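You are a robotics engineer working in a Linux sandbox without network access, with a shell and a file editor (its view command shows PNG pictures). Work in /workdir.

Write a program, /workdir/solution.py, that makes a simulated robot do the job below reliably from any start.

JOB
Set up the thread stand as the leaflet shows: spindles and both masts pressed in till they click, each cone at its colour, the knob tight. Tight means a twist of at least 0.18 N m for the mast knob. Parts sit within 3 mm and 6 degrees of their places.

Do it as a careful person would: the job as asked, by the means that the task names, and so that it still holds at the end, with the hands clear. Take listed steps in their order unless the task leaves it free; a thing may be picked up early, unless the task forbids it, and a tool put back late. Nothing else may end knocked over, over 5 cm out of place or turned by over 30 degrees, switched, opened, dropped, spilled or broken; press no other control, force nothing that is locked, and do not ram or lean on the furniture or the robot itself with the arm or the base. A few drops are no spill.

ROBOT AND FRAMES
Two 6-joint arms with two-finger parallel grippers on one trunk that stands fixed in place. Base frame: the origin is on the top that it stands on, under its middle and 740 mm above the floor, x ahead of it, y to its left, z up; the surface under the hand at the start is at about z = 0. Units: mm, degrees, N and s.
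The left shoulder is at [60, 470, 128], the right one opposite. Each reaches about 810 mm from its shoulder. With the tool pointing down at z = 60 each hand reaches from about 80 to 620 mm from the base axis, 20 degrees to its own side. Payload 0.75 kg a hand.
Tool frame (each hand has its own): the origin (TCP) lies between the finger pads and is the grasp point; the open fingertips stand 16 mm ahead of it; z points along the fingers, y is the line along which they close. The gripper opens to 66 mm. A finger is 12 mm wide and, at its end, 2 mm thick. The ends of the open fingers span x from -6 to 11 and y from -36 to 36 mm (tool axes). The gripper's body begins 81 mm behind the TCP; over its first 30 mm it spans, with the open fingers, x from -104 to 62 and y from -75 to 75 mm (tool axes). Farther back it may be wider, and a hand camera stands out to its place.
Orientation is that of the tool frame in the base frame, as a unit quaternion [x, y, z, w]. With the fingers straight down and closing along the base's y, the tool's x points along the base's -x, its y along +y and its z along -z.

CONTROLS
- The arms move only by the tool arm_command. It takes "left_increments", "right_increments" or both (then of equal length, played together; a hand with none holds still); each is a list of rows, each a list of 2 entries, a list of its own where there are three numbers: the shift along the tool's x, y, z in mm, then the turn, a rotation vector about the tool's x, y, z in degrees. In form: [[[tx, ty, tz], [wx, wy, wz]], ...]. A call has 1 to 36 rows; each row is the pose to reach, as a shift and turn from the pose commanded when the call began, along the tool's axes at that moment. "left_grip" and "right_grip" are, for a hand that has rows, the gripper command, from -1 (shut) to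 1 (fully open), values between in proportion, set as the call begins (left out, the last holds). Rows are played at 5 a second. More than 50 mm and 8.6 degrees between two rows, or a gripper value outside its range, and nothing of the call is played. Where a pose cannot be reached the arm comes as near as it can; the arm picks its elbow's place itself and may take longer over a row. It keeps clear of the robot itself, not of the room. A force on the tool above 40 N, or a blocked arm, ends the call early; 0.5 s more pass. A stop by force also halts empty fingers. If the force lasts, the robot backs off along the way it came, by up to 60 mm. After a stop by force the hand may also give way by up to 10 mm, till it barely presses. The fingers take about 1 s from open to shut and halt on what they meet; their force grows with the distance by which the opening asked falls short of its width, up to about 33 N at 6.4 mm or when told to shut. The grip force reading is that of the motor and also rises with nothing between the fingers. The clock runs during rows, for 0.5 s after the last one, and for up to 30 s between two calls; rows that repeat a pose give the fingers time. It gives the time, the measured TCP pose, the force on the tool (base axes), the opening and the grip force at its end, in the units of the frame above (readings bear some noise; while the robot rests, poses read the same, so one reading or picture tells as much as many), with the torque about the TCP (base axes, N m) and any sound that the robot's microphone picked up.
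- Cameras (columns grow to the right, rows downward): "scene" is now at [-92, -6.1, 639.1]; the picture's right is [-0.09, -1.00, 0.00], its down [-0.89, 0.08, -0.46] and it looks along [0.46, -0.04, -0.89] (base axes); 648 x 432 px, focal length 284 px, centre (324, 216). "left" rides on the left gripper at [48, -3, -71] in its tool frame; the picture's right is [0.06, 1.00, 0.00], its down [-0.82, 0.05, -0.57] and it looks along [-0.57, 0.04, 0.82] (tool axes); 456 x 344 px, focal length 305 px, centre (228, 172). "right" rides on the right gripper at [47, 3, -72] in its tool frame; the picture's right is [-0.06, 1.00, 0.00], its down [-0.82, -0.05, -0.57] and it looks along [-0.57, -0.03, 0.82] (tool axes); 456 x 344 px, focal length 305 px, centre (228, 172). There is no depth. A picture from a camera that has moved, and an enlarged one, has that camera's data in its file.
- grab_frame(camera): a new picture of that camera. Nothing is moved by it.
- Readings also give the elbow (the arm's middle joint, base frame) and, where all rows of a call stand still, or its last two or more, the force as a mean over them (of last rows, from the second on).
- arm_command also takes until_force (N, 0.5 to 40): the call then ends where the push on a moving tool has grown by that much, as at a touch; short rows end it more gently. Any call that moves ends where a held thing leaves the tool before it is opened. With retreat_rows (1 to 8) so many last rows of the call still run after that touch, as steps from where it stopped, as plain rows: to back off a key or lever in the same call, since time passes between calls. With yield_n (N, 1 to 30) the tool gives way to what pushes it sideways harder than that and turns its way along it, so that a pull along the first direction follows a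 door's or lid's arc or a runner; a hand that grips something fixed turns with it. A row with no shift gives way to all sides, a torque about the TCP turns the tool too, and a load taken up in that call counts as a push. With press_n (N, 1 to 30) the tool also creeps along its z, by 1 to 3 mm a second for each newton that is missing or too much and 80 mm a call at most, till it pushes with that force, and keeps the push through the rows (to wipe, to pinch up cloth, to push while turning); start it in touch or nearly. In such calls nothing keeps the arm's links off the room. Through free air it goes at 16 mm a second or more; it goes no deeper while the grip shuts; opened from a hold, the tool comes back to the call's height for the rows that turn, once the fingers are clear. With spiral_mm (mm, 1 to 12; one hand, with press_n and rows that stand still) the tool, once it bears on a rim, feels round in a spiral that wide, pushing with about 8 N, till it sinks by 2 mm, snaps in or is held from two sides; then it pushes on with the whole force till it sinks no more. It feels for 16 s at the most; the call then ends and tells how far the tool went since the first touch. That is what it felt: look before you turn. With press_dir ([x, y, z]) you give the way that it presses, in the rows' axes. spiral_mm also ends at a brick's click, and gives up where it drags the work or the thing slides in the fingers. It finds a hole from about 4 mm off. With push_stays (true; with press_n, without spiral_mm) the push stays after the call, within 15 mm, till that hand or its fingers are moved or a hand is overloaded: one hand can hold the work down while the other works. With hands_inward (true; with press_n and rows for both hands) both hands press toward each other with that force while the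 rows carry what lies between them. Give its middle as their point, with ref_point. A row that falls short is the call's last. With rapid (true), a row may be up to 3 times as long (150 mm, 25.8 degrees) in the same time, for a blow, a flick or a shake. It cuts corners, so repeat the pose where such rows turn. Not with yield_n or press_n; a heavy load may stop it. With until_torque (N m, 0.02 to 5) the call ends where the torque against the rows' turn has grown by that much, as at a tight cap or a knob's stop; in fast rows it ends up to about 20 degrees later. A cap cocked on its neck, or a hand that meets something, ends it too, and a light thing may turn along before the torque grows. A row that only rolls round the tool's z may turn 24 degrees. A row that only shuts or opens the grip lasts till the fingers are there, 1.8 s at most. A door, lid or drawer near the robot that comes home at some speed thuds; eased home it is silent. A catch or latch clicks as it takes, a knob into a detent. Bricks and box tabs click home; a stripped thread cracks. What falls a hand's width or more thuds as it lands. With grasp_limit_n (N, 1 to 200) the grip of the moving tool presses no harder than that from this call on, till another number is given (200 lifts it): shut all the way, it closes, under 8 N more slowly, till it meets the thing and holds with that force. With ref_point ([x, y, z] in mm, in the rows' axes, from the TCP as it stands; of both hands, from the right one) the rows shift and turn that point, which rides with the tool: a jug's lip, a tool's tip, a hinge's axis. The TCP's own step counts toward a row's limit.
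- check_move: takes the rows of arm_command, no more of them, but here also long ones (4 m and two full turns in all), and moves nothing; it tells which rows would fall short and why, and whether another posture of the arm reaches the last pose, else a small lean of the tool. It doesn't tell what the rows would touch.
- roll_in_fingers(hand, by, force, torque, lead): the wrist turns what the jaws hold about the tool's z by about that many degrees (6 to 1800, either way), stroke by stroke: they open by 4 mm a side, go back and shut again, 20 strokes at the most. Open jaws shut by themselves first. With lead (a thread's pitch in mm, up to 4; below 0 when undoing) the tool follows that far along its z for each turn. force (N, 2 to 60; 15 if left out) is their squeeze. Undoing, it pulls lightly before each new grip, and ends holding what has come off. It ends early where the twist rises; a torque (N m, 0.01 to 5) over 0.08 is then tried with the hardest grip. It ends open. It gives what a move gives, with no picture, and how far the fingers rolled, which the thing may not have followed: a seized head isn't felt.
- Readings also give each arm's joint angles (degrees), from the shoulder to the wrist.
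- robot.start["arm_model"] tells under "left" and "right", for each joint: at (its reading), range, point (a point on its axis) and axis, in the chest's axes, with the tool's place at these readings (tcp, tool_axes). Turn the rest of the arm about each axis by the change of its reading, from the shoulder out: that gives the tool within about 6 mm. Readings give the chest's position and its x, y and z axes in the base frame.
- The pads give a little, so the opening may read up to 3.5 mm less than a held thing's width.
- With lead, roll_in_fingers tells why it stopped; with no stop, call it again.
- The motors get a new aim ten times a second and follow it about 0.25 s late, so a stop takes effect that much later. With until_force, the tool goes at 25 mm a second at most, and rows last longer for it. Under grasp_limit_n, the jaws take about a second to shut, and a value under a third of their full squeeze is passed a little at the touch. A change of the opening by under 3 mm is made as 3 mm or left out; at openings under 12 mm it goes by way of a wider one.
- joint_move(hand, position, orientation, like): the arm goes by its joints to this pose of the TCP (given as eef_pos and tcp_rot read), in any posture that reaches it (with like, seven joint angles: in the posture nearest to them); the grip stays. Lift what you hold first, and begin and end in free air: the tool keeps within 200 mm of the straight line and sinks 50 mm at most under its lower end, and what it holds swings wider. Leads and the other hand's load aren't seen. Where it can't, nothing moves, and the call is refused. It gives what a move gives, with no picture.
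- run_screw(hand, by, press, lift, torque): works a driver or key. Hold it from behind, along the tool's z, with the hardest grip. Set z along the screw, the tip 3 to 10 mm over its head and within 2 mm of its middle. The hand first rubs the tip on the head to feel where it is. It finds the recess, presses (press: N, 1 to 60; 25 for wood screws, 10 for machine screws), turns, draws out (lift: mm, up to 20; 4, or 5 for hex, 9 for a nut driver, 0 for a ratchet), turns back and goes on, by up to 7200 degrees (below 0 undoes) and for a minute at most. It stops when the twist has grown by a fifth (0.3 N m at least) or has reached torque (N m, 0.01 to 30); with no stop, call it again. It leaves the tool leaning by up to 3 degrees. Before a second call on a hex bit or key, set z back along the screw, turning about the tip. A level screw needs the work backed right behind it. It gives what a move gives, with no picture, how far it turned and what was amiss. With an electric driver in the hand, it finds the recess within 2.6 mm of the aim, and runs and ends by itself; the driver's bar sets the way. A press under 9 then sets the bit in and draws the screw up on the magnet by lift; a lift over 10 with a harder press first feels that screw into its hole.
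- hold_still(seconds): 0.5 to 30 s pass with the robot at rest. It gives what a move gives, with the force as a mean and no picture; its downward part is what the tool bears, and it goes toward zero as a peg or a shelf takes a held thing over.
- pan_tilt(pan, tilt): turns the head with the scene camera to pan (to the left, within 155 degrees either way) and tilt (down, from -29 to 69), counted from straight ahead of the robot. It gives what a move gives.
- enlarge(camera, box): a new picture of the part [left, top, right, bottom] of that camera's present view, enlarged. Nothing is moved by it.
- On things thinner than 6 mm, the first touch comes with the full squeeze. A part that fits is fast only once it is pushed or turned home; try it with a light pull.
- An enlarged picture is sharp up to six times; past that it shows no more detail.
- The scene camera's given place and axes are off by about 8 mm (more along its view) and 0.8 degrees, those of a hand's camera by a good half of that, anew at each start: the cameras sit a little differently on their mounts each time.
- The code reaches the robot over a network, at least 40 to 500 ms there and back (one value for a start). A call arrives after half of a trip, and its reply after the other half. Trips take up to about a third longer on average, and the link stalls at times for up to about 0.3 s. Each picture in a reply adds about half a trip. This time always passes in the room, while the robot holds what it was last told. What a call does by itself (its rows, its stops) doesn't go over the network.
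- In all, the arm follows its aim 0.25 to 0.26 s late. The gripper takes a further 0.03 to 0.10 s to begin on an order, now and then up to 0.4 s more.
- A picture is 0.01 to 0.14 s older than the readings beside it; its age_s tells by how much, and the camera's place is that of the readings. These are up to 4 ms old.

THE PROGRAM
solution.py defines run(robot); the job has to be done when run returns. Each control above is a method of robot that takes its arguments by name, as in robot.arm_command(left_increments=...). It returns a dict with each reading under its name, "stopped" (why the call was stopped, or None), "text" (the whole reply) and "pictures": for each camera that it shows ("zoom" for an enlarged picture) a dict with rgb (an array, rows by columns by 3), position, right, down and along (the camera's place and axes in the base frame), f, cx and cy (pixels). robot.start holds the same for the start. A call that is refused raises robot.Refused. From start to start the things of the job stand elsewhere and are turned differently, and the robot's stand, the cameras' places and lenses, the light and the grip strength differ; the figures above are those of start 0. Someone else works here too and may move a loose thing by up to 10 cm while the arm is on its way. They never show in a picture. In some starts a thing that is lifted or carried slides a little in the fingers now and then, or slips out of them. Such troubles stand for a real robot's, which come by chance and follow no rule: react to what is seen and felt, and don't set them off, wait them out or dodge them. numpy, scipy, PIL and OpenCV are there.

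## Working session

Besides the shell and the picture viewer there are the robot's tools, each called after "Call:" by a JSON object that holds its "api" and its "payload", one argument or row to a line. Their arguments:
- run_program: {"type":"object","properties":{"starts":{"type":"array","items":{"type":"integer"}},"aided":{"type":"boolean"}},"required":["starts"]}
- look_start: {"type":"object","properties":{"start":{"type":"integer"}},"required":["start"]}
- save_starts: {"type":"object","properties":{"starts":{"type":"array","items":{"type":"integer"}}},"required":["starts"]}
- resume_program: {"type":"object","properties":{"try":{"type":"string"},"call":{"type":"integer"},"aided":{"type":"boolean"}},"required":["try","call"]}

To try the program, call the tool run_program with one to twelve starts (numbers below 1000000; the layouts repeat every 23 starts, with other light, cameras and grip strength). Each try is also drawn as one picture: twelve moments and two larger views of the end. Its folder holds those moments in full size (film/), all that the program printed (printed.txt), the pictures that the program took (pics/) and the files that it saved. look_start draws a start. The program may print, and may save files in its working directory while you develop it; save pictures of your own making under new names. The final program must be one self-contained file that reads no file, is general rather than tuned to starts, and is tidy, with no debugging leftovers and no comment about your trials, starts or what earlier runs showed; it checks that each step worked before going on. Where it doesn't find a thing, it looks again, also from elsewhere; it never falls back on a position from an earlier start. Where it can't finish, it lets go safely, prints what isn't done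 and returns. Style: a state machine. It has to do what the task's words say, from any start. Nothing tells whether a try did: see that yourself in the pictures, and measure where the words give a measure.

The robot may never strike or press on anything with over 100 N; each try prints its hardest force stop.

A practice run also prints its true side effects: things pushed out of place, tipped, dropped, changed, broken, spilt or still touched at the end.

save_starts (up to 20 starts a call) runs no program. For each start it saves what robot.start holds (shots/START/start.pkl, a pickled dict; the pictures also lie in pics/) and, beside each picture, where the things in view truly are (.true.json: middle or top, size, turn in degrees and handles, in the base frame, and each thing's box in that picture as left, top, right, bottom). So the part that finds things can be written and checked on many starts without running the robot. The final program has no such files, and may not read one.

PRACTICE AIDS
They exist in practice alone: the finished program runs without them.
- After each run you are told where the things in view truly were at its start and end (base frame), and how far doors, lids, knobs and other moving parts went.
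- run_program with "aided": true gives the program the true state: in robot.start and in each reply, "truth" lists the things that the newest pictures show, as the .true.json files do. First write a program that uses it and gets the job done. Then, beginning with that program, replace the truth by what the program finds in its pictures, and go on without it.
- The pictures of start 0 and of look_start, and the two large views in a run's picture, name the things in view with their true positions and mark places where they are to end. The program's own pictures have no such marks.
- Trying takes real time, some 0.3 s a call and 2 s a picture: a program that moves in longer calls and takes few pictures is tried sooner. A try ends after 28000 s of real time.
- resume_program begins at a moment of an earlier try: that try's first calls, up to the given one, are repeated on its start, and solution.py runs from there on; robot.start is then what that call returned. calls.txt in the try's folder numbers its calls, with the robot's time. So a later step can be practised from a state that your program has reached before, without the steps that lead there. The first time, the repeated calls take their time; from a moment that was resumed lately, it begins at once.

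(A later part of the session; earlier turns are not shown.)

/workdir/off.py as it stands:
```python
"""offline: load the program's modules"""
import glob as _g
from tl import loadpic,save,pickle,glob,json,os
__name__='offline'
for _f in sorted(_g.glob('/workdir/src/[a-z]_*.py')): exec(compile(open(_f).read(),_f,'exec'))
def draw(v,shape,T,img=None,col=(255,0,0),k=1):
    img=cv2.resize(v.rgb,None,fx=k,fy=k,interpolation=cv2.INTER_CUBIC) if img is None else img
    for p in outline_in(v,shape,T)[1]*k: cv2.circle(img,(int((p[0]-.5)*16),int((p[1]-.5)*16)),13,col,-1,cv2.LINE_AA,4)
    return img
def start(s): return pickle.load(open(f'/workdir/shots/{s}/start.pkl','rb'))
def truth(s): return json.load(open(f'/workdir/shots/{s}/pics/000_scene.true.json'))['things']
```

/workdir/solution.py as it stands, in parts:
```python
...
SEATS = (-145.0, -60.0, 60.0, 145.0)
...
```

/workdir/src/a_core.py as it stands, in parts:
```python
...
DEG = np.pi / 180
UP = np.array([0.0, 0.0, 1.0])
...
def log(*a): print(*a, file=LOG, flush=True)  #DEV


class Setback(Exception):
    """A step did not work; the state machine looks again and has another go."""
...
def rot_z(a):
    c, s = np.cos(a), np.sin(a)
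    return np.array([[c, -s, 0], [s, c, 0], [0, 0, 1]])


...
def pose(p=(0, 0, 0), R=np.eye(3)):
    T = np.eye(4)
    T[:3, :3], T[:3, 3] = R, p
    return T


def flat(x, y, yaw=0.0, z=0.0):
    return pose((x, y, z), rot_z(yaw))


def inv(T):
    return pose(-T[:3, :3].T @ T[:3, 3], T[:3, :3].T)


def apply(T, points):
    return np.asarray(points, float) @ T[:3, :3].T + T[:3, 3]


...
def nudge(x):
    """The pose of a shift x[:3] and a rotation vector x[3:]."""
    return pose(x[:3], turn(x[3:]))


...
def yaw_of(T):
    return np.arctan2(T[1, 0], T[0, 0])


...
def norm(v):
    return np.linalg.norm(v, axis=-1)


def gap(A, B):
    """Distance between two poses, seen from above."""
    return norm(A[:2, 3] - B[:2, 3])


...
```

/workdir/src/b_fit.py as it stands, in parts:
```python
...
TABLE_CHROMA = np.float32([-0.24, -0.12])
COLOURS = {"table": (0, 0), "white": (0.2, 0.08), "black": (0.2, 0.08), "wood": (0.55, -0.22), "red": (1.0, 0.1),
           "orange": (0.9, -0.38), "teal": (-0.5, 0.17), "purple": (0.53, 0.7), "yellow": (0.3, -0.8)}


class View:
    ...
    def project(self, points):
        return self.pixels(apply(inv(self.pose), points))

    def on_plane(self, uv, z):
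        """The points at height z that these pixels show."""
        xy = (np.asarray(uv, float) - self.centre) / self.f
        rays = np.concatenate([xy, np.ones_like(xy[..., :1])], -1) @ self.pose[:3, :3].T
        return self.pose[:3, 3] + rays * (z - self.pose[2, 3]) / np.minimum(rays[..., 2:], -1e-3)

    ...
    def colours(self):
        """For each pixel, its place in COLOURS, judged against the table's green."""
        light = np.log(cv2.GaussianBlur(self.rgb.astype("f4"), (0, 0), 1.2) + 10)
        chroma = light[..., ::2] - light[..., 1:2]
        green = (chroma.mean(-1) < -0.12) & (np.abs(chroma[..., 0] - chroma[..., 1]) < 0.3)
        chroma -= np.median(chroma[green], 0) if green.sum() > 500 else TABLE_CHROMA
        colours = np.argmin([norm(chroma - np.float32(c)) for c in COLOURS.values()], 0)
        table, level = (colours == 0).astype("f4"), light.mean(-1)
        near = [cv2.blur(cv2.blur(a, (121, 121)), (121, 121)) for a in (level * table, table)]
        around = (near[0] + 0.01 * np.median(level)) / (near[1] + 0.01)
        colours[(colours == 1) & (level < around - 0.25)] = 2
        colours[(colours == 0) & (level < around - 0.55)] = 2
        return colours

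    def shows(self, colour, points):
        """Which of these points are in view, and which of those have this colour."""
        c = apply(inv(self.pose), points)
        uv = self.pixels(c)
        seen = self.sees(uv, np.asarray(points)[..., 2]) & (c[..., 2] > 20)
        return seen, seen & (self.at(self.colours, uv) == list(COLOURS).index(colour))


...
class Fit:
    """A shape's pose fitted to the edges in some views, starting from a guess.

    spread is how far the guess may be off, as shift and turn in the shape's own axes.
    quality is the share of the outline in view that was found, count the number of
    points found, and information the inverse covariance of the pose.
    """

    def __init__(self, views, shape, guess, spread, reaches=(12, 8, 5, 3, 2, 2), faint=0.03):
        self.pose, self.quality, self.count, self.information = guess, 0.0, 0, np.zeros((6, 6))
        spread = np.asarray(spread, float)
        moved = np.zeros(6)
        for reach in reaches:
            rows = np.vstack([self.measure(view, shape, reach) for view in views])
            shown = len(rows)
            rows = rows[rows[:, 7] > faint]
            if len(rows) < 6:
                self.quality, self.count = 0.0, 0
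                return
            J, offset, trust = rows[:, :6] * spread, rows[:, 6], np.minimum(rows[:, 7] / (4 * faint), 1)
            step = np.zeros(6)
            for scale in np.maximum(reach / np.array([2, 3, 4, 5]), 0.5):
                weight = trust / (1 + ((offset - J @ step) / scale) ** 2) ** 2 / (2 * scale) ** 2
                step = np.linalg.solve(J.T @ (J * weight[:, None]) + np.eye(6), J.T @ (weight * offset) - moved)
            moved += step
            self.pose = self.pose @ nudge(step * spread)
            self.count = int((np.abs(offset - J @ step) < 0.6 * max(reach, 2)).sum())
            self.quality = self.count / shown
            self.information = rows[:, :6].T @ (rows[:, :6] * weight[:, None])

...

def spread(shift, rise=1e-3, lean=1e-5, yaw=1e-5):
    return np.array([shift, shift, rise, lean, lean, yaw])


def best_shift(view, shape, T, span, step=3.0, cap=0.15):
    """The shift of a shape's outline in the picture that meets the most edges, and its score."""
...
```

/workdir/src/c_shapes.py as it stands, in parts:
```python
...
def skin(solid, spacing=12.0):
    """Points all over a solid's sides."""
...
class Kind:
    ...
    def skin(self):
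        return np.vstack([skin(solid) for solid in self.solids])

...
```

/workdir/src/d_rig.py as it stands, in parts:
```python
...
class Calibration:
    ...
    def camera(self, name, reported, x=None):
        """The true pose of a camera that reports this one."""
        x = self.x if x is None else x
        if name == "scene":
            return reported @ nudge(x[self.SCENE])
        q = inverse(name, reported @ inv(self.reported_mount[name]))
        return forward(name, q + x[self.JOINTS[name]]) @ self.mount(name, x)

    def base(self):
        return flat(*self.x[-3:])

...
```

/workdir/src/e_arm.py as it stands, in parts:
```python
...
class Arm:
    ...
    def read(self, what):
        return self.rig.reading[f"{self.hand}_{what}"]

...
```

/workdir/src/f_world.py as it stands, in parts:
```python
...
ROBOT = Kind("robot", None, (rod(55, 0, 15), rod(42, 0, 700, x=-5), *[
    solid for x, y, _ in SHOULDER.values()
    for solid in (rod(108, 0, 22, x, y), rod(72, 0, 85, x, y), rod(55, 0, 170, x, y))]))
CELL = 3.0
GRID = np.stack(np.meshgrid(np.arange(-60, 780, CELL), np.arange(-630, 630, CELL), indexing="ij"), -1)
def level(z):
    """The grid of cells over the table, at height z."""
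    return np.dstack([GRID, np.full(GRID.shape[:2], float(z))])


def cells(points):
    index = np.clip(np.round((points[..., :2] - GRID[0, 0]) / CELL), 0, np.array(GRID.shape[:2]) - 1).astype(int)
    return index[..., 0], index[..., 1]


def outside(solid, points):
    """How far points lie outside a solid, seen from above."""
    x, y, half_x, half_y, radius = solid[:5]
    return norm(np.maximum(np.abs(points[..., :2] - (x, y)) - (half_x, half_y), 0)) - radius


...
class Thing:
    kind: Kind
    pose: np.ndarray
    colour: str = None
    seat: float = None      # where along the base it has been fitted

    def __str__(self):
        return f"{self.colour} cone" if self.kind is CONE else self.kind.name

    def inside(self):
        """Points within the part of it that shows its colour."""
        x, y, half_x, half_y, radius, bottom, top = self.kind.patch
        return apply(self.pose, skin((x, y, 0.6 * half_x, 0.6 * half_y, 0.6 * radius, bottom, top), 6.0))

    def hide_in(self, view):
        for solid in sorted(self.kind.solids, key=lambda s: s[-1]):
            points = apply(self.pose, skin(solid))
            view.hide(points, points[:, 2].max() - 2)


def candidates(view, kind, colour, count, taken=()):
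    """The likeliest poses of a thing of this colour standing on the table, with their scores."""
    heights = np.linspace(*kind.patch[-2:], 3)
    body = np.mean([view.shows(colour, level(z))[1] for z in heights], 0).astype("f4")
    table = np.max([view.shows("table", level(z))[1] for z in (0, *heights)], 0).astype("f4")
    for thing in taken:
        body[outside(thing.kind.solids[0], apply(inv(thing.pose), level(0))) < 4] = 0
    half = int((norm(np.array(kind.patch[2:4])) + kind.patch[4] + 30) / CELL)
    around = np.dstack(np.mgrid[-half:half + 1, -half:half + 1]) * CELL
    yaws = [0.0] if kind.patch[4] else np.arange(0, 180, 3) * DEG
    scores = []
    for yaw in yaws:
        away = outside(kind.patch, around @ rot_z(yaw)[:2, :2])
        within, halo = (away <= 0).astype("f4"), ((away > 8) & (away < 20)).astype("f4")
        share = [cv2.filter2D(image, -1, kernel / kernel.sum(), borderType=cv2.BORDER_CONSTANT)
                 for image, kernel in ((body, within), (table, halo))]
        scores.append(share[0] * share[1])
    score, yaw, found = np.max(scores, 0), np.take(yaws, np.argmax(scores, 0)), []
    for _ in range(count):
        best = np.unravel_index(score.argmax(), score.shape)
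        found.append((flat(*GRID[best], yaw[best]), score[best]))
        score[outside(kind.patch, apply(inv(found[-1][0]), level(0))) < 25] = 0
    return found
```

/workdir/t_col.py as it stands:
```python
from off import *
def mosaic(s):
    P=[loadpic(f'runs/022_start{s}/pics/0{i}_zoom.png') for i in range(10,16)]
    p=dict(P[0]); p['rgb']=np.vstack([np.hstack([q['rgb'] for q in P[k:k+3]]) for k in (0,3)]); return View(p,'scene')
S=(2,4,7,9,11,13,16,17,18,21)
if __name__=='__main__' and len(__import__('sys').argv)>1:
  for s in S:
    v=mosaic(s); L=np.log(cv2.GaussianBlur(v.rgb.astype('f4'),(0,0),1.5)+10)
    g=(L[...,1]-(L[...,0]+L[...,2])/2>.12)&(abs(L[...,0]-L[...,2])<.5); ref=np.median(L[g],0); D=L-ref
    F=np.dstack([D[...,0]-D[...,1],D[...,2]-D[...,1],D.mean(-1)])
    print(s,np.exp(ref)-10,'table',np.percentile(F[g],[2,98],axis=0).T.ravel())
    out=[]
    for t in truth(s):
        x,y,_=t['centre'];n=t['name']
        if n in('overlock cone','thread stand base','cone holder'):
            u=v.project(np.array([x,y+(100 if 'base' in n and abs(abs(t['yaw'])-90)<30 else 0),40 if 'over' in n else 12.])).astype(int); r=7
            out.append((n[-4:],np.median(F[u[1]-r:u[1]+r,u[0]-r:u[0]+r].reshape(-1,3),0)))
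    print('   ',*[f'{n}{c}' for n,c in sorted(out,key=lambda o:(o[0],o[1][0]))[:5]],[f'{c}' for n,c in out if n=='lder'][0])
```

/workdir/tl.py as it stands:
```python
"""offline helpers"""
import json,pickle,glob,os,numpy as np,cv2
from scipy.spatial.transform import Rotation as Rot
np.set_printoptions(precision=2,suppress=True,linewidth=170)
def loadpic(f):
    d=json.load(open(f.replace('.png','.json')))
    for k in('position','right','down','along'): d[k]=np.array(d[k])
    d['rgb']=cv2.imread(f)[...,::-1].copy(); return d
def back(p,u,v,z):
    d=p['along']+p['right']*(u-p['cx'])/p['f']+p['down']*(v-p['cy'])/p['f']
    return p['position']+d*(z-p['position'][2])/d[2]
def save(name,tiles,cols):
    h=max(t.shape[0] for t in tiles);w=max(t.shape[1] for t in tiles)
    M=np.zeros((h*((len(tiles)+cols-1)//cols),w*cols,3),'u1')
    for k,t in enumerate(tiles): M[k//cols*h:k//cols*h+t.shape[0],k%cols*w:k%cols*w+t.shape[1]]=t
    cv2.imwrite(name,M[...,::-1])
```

View /workdir/view/m.png

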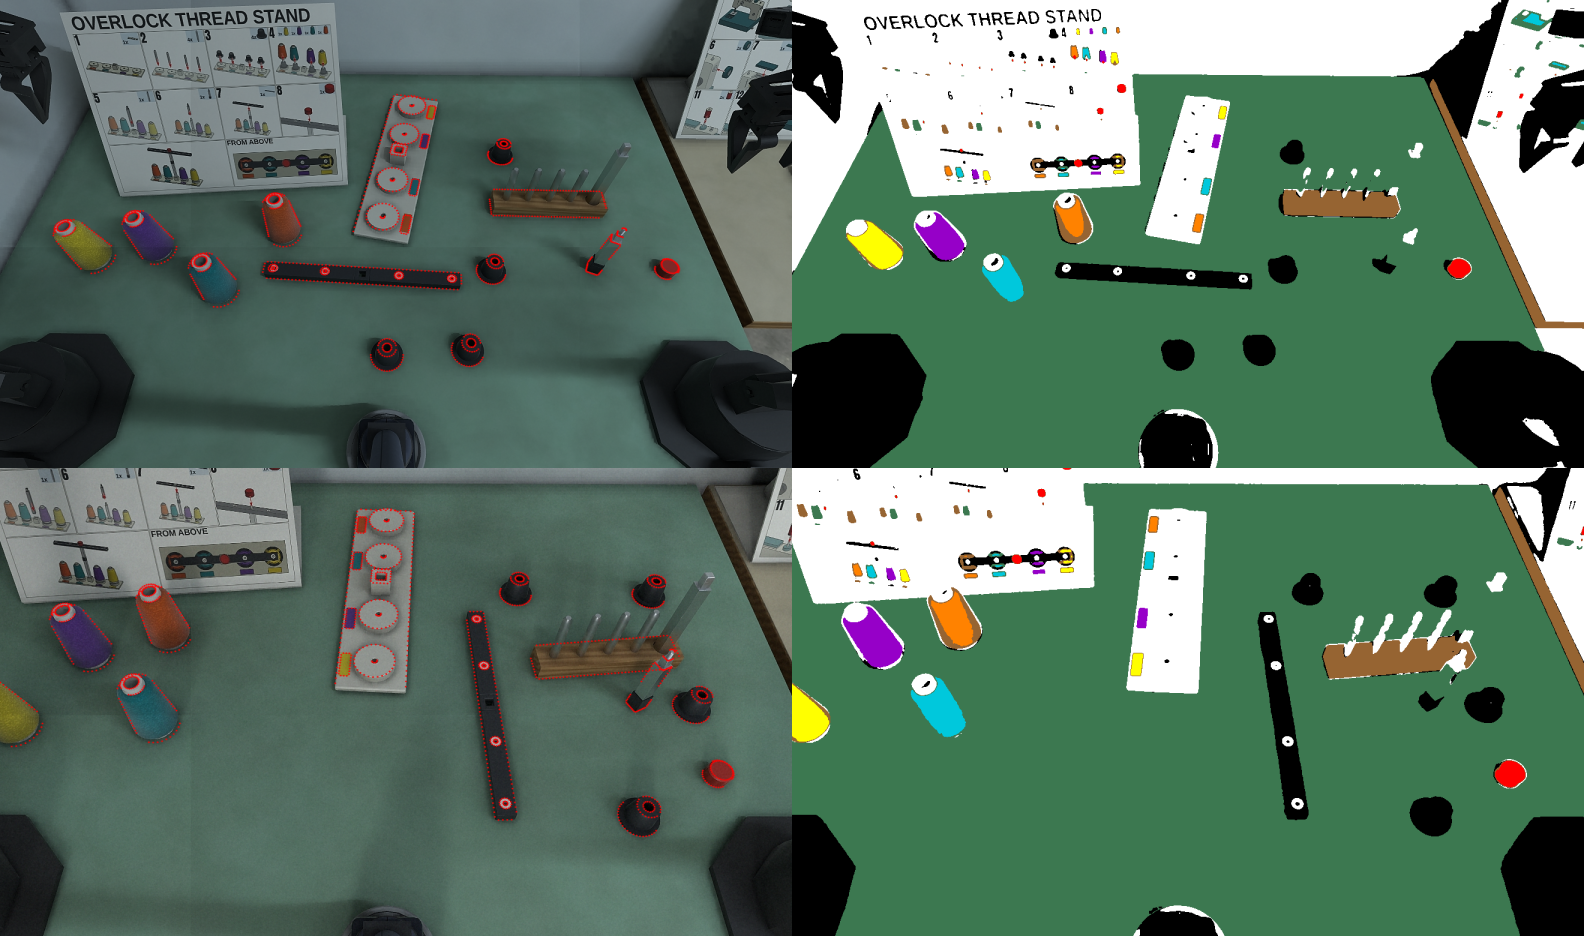

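```bash
cd /workdir && python3 - <<'EOF'
s=open('src/b_fit.py').read()
s=s.replace('"wood": (0.55, -0.22), "red": (1.0, 0.1),\n           "orange": (0.9, -0.38)','"wood": (0.5, -0.2), "red": (1.0, 0.1),\n           "orange": (0.8, -0.36)')
s=s.replace('''        colours = np.argmin([norm(chroma - np.float32(c)) for c in COLOURS.values()], 0)
''','''        steps = np.clip(chroma * 50 + 64.5, 0, 127).astype("u1")
        colours = NEAREST_COLOUR[steps[..., 0], steps[..., 1]]
''')
s=s.replace('''"yellow": (0.3, -0.8)}
''','''"yellow": (0.3, -0.8)}
NEAREST_COLOUR = np.argmin([norm(np.dstack(np.mgrid[-64:64, -64:64]) / 50 - c) for c in COLOURS.values()], 0)
''')
s=s.replace("        spread = np.asarray(spread, float)\n","")
s=s.replace("rows[:, :6] * spread,","rows[:, :6] @ spread,").replace("nudge(step * spread)","nudge(spread @ step)")
s=s.replace('''def spread(shift, rise=1e-3, lean=1e-5, yaw=1e-5):
    return np.array([shift, shift, rise, lean, lean, yaw])
''','''def spread(shift, rise=0.0, lean=0.0, yaw=0.0, pivot=0.0):
    """How far a pose may be off in its own axes, leaning about a point at height pivot."""
    modes = np.diag(np.r_[np.broadcast_to(shift, 2), rise, np.broadcast_to(lean, 2), yaw].astype(float))
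    modes[:3, 3:] = np.cross(UP * pivot, modes[3:, 3:].T).T
    return modes
''')
s=s.replace('''    spread is how far the guess may be off, as shift and turn in the shape's own axes.
    quality''','''    quality''')
open('src/b_fit.py','w').write(s)

s=open('src/f_world.py').read()
s=s[:s.index('def candidates')]
s+='''def candidates(view, kind, colour, count, taken):
    """The likeliest poses of a thing of this colour standing on the table, with their scores."""
    heights = np.linspace(*kind.patch[-2:], 3)
    body = np.mean([view.shows(colour, level(z))[1] for z in heights], 0).astype("f4")
    table = np.max([view.shows("table", level(z))[1] for z in (0, *heights[1:])], 0).astype("f4")
    body[taken] = 0
    half = int((norm(np.array(kind.patch[2:4])) + kind.patch[4] + 25) / CELL)
    around = np.dstack(np.mgrid[-half:half + 1, -half:half + 1]) * CELL
    yaws = [0.0] if kind.patch[4] else np.arange(0, 180, 4) * DEG
    scores = []
    for yaw in yaws:
        away = outside(kind.patch, around @ rot_z(yaw)[:2, :2])
        within, halo = (away <= 0).astype("f4"), ((away > 8) & (away < 20)).astype("f4")
        share = [cv2.filter2D(image, -1, kernel / kernel.sum(), borderType=cv2.BORDER_CONSTANT)
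                 for image, kernel in ((body, within), (table, halo))]
        scores.append(share[0] * share[1])
    score, yaw, found = np.max(scores, 0), np.take(yaws, np.argmax(scores, 0)), []
    for _ in range(count):
        best = np.unravel_index(score.argmax(), score.shape)
        found.append((flat(*GRID[best], yaw[best]), score[best]))
        score[footprint(found[-1][0], [kind.patch], 25)] = 0
    return found


def footprint(T, solids, margin):
    """The cells that these solids cover at pose T."""
    mask = np.zeros(GRID.shape[:2], "u1")
    for solid in solids:
        cv2.fillConvexPoly(mask, cv2.convexHull(np.c_[cells(apply(T, skin(solid)))[::-1]].astype("i4")), 1)
    return distance_to(mask) <= margin


def distance_to(mask):
    return cv2.distanceTransform((mask == 0).astype("u1"), cv2.DIST_L2, 5) * CELL


def fit_standing(view, kind, guess, shift=6.0, slack=0.0):
    """Fits a thing that stands on the table; slack allows for an uncalibrated camera."""
    yaws = {BASE: (0, 180), EXTENSION: (0, 22, 45, 67)}.get(kind, (0,))
    loose = spread(shift, 12 * slack, DEG * slack, 0.2 if kind is EXTENSION else 0.05 * bool(kind.sides))
    return max((Fit([view], kind.shape, guess @ flat(0, 0, yaw * DEG), loose) for yaw in yaws),
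               key=lambda fit: fit.quality)


class World:
    """The things on the table as last seen, the parts fitted so far, and where there is room."""

    WANTED = [(BAR, "black", 1), *[(CONE, colour, 1) for colour in SEATS],
              (HOLDER, "black", 4), (KNOB, "red", 1), (EXTENSION, "black", 1)]

    def __init__(self):
        self.base = self.rack = None
        self.loose, self.fitted, self.slots = [], [], None
        self.bare = self.wall_distance = None

    def racked(self):
        return [Thing(kind, self.rack.pose @ pose((x, 0, z)), slot=(kind, x, z)) for kind, x, z in self.slots]

    def things(self):
        return [self.base, self.rack, *self.racked(), *self.loose, *self.fitted]

    def obstacles(self, without=None):
        return Obstacles([t for t in self.things() if not t.same(without)], self.wall_distance)

    def move_base(self, T):
        for thing in self.fitted:
            thing.pose = T @ inv(self.base.pose) @ thing.pose
        self.base.pose = T

    def survey(self, view):
        """Finds everything in a picture of the whole table."""
        self.find_base(view)
        self.find_rack(view)
        self.bare = view.shows("table", level(0))[1]
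        if self.wall_distance is None:
            self.find_walls(view)
        self.find_loose(view)

    def find_base(self, view):
        if self.base:
            for thing in self.fitted:
                thing.hide_in(view)
            fit = Fit([view], base_shape, self.base.pose, spread(5, yaw=0.03))
            view.cover[:] = -np.inf
            if fit.quality > 0.6:
                if norm(fit.pose - self.base.pose)[:2].max() > 3:
                    self.move_base(fit.pose)
                return
        guess, score = candidates(view, BASE, "white", 1, self.taken([]))[0]
        fit = fit_standing(view, BASE, guess, slack=not self.base)
        log("base", score, fit.quality, fit.pose[:3, 3])  #DEV
        if score < 0.3 or fit.quality < 0.4:
            raise Setback("the base was not found")
        self.base = self.base or Thing(BASE, np.eye(4), "white")
        self.move_base(flat(*view.on_plane(view.project(apply(fit.pose, UP * 20)), 20)[:2], yaw_of(fit.pose)))

    def find_rack(self, view):
        guess, score = candidates(view, RACK, "wood", 1, self.taken([self.base]))[0]
        if score < 0.4:
            if self.rack is None:
                raise Setback("the rack was not found")
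            return
        ways = [fit_standing(view, RACK, guess).pose @ flat(0, 0, yaw) for yaw in (0, np.pi)]
        if self.rack is None:
            self.slots = list(RACK_SLOTS)
            _, x, z = RACK_SLOTS[-1]
            merits = [best_shift(view, mast_shape, T @ pose((x, 0, z)), 12, 1.5)[0] for T in ways]
            log("rack ways", merits)  #DEV
        else:
            merits = [T[:3, 0] @ self.rack.pose[:3, 0] for T in ways]
        self.rack = Thing(RACK, ways[np.argmax(merits)], "wood")

    def find_walls(self, view):
        """Whatever is pale and large beyond the parts is a wall or the leaflet's stand."""
        pale = view.shows("white", level(0))[1] & (GRID[..., 0] > 380) & (GRID[..., 1] > -250)
        pale &= ~footprint(self.base.pose, BASE.solids, 35)
        pale = distance_to(distance_to(~pale) > 18) <= 18
        pale = distance_to(distance_to(pale) > 70) > 70
        self.wall_distance = distance_to(pale)

    def taken(self, things):
        return np.any([footprint(t.pose, t.kind.solids, 5) for t in (Thing(ROBOT, np.eye(4)), *things)], 0)

    def find_loose(self, view):
        """Brings the loose parts up to date; one that is not seen stays unless its place is bare."""
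        found, taken = [], self.taken([self.base, self.rack])
        for kind, colour, count in self.WANTED:
            count -= sum(t.kind is kind and t.colour == colour for t in self.fitted)
            seen = []
            for guess, score in candidates(view, kind, colour, count + 1, taken) if count else ():
                fit = fit_standing(view, kind, guess)
                if score > (0.62 if colour == "black" else 0.3) and fit.quality > 0.45:
                    seen.append((score * fit.quality, Thing(kind, fit.pose, colour)))
            log("   seen", kind.name, colour, [(round(float(s), 2), t.pose[:2, 3].round().tolist()) for s, t in seen])  #DEV
            seen = [thing for _, thing in sorted(seen, key=lambda s: -s[0])]
            seen += [t for t in self.loose if t.kind is kind and t.colour == colour and not t.is_gone(view)
                     and all(gap(t.pose, other.pose) > 35 for other in seen)]
            found += seen[:count]
            taken |= self.taken(seen[:count])
        self.loose = found


class Obstacles:
    """Tells how far points are from the robot's fixed parts, the walls and some things."""

    LEAN = 0.2      # the leaflet leans back, which leaves more room higher up

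    def __init__(self, things, wall_distance):
        self.wall_distance = wall_distance
        solids = [(t.pose @ pose((x, y, (bottom + top) / 2)), (half_x, half_y, (top - bottom) / 2), radius)
                  for t in (Thing(ROBOT, np.eye(4)), *things)
                  for x, y, half_x, half_y, radius, bottom, top in t.kind.solids]
        self.frames, self.half, self.radius = (np.array(column, "f4") for column in zip(*solids))
        self.extent = (np.abs(self.frames[:, :3, :3]) @ self.half[..., None])[..., 0] + self.radius[:, None]

    def clearance(self, points, enough=50.0):
        low, high = points.min(0), points.max(0)
        near = (np.abs(self.frames[:, :3, 3] - (low + high) / 2) < self.extent + (high - low) / 2 + enough).all(1)
        frames, half = self.frames[near], self.half[near, None]
        d = np.maximum(np.abs((points.astype("f4") - frames[:, None, :3, 3]) @ frames[:, :3, :3]) - half, 0)
        side = np.hypot(d[..., 0], d[..., 1]) - self.radius[near, None]
        solids = np.where(d[..., 2] > 0, np.hypot(np.maximum(side, 0), d[..., 2]), side).min(initial=enough)
        walls = (self.wall_distance[cells(points)] + self.LEAN * points[:, 2]).min()
        return min(solids, walls if self.wall_distance[cells(points)].all() else walls - 45)
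'''
s=s.replace('''    seat: float = None      # where along the base it has been fitted
''','''    slot: tuple = None      # its place in the rack
    seat: float = None      # where along the base it has been fitted
    home: bool = False      # whether it has been pressed home or tightened there
''')
s=s.replace('''    def inside(self):
        """Points within the part of it that shows its colour."""
        x, y, half_x, half_y, radius, bottom, top = self.kind.patch
        return apply(self.pose, skin((x, y, 0.6 * half_x, 0.6 * half_y, 0.6 * radius, bottom, top), 6.0))
''','''    def same(self, other):
        return self is other or (other is not None and self.slot is not None and self.slot == other.slot)

    def share(self, view, colour):
        """How much of the thing's body has this colour in a view; NaN if it is out of view."""
        x, y, half_x, half_y, radius, bottom, top = self.kind.patch
        inner = skin((x, y, 0.6 * half_x, 0.6 * half_y, 0.6 * radius, bottom, top), 6.0)
        seen, hit = view.shows(colour, apply(self.pose, inner))
        return hit.sum() / seen.sum() if seen.mean() > 0.3 else np.nan

    def is_gone(self, view):
        return self.kind.patch is not None and self.share(view, "table") > 0.6
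''')
open('src/f_world.py','w').write(s)
EOF
cat > t_sur.py <<'EOF'
from t_col import *
import off,time,sys
off.LOG=sys.stdout if 'v' in sys.argv else open('/dev/null','w')
tiles=[];W={}
for s in S:
    v=mosaic(s);t=time.time();w=World();w.survey(v);W[s]=w
    tr=truth(s);err=[]
    for th in w.things():
        c=[np.array(x['centre'][:2]) for x in tr if x['name'].endswith(th.kind.name)]
        if c: err.append(min((p-th.pose[:2,3] for p in c),key=norm))
    err=np.array(err);print(s,'%.1fs'%(time.time()-t),len(w.loose),'err',err.mean(0),np.abs(err-err.mean(0)).max(0))
    img=np.dstack([w.bare*120,w.bare*160,w.bare*120]).astype('u1');img[w.wall_distance==0]=(255,255,255)
    for th in w.things(): img[footprint(th.pose,th.kind.solids,0)]=(255,0,0) if th.kind is not MAST else (0,0,255)
    tiles.append(img[::-1,::-1])
save('view/m.png',tiles,4)
EOF
python3 t_sur.py v | grep -v seen
```

```text
base 0.90988064 0.6842105263157895 [348.7   28.14   5.22]
rack ways [np.float64(0.15006985018650693), np.float64(0.6834648863102)]
2 4.8s 11 err [-7.79  4.68] [4.71 6.64]
base 0.93349946 0.9071207430340558 [372.73  66.57  -0.6 ]
rack ways [np.float64(0.27201466517484124), np.float64(0.5996597498112048)]
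4 4.9s 11 err [-8.98  4.76] [4.79 3.43]
base 0.9049649 0.9871794871794872 [517.13 -24.26  -8.13]
rack ways [np.float64(0.11317065768040874), np.float64(0.7314132406997185)]
7 4.6s 11 err [10.72  2.51] [5.74 7.23]
base 0.90770006 0.9807692307692307 [422.73 -82.64  -3.33]
rack ways [np.float64(0.12627308819113145), np.float64(0.7288773939944804)]
9 4.6s 11 err [2.52 0.83] [2.58 4.6 ]
base 0.8926752 1.0 [338.24  15.23  -5.61]
rack ways [np.float64(0.1412883287581887), np.float64(0.5991550836091241)]
11 4.6s 11 err [-0.77  6.52] [4.84 6.35]
base 0.89671594 0.9906832298136646 [355.91  24.86  -9.28]
rack ways [np.float64(0.09482740678746875), np.float64(0.720648393345376)]
13 4.6s 11 err [14.11  6.87] [5.88 9.37]
base 0.8788335 0.5869565217391305 [336.35  23.1   -9.94]
rack ways [np.float64(0.11425365837446105), np.float64(0.7434481931074213)]
16 4.6s 11 err [-0.61  0.96] [7.08 7.34]
base 0.91238624 0.9968944099378882 [352.55  18.19  -3.53]
rack ways [np.float64(0.08673499592502291), np.float64(0.7554579293355346)]
17 4.5s 10 err [-7.11  9.33] [3.88 4.03]
base 0.91284364 0.9773371104815864 [532.73   6.78   4.03]
rack ways [np.float64(0.12774820707272738), np.float64(0.6832597713607054)]
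18 4.9s 11 err [-10.1    3.23] [1.4  3.93]
base 0.9110499 0.9876160990712074 [340.19  18.74   1.36]
rack ways [np.float64(0.18355433234683005), np.float64(0.4950088320571619)]
21 4.7s 11 err [-3.33 -1.36] [13.48  5.78]
```

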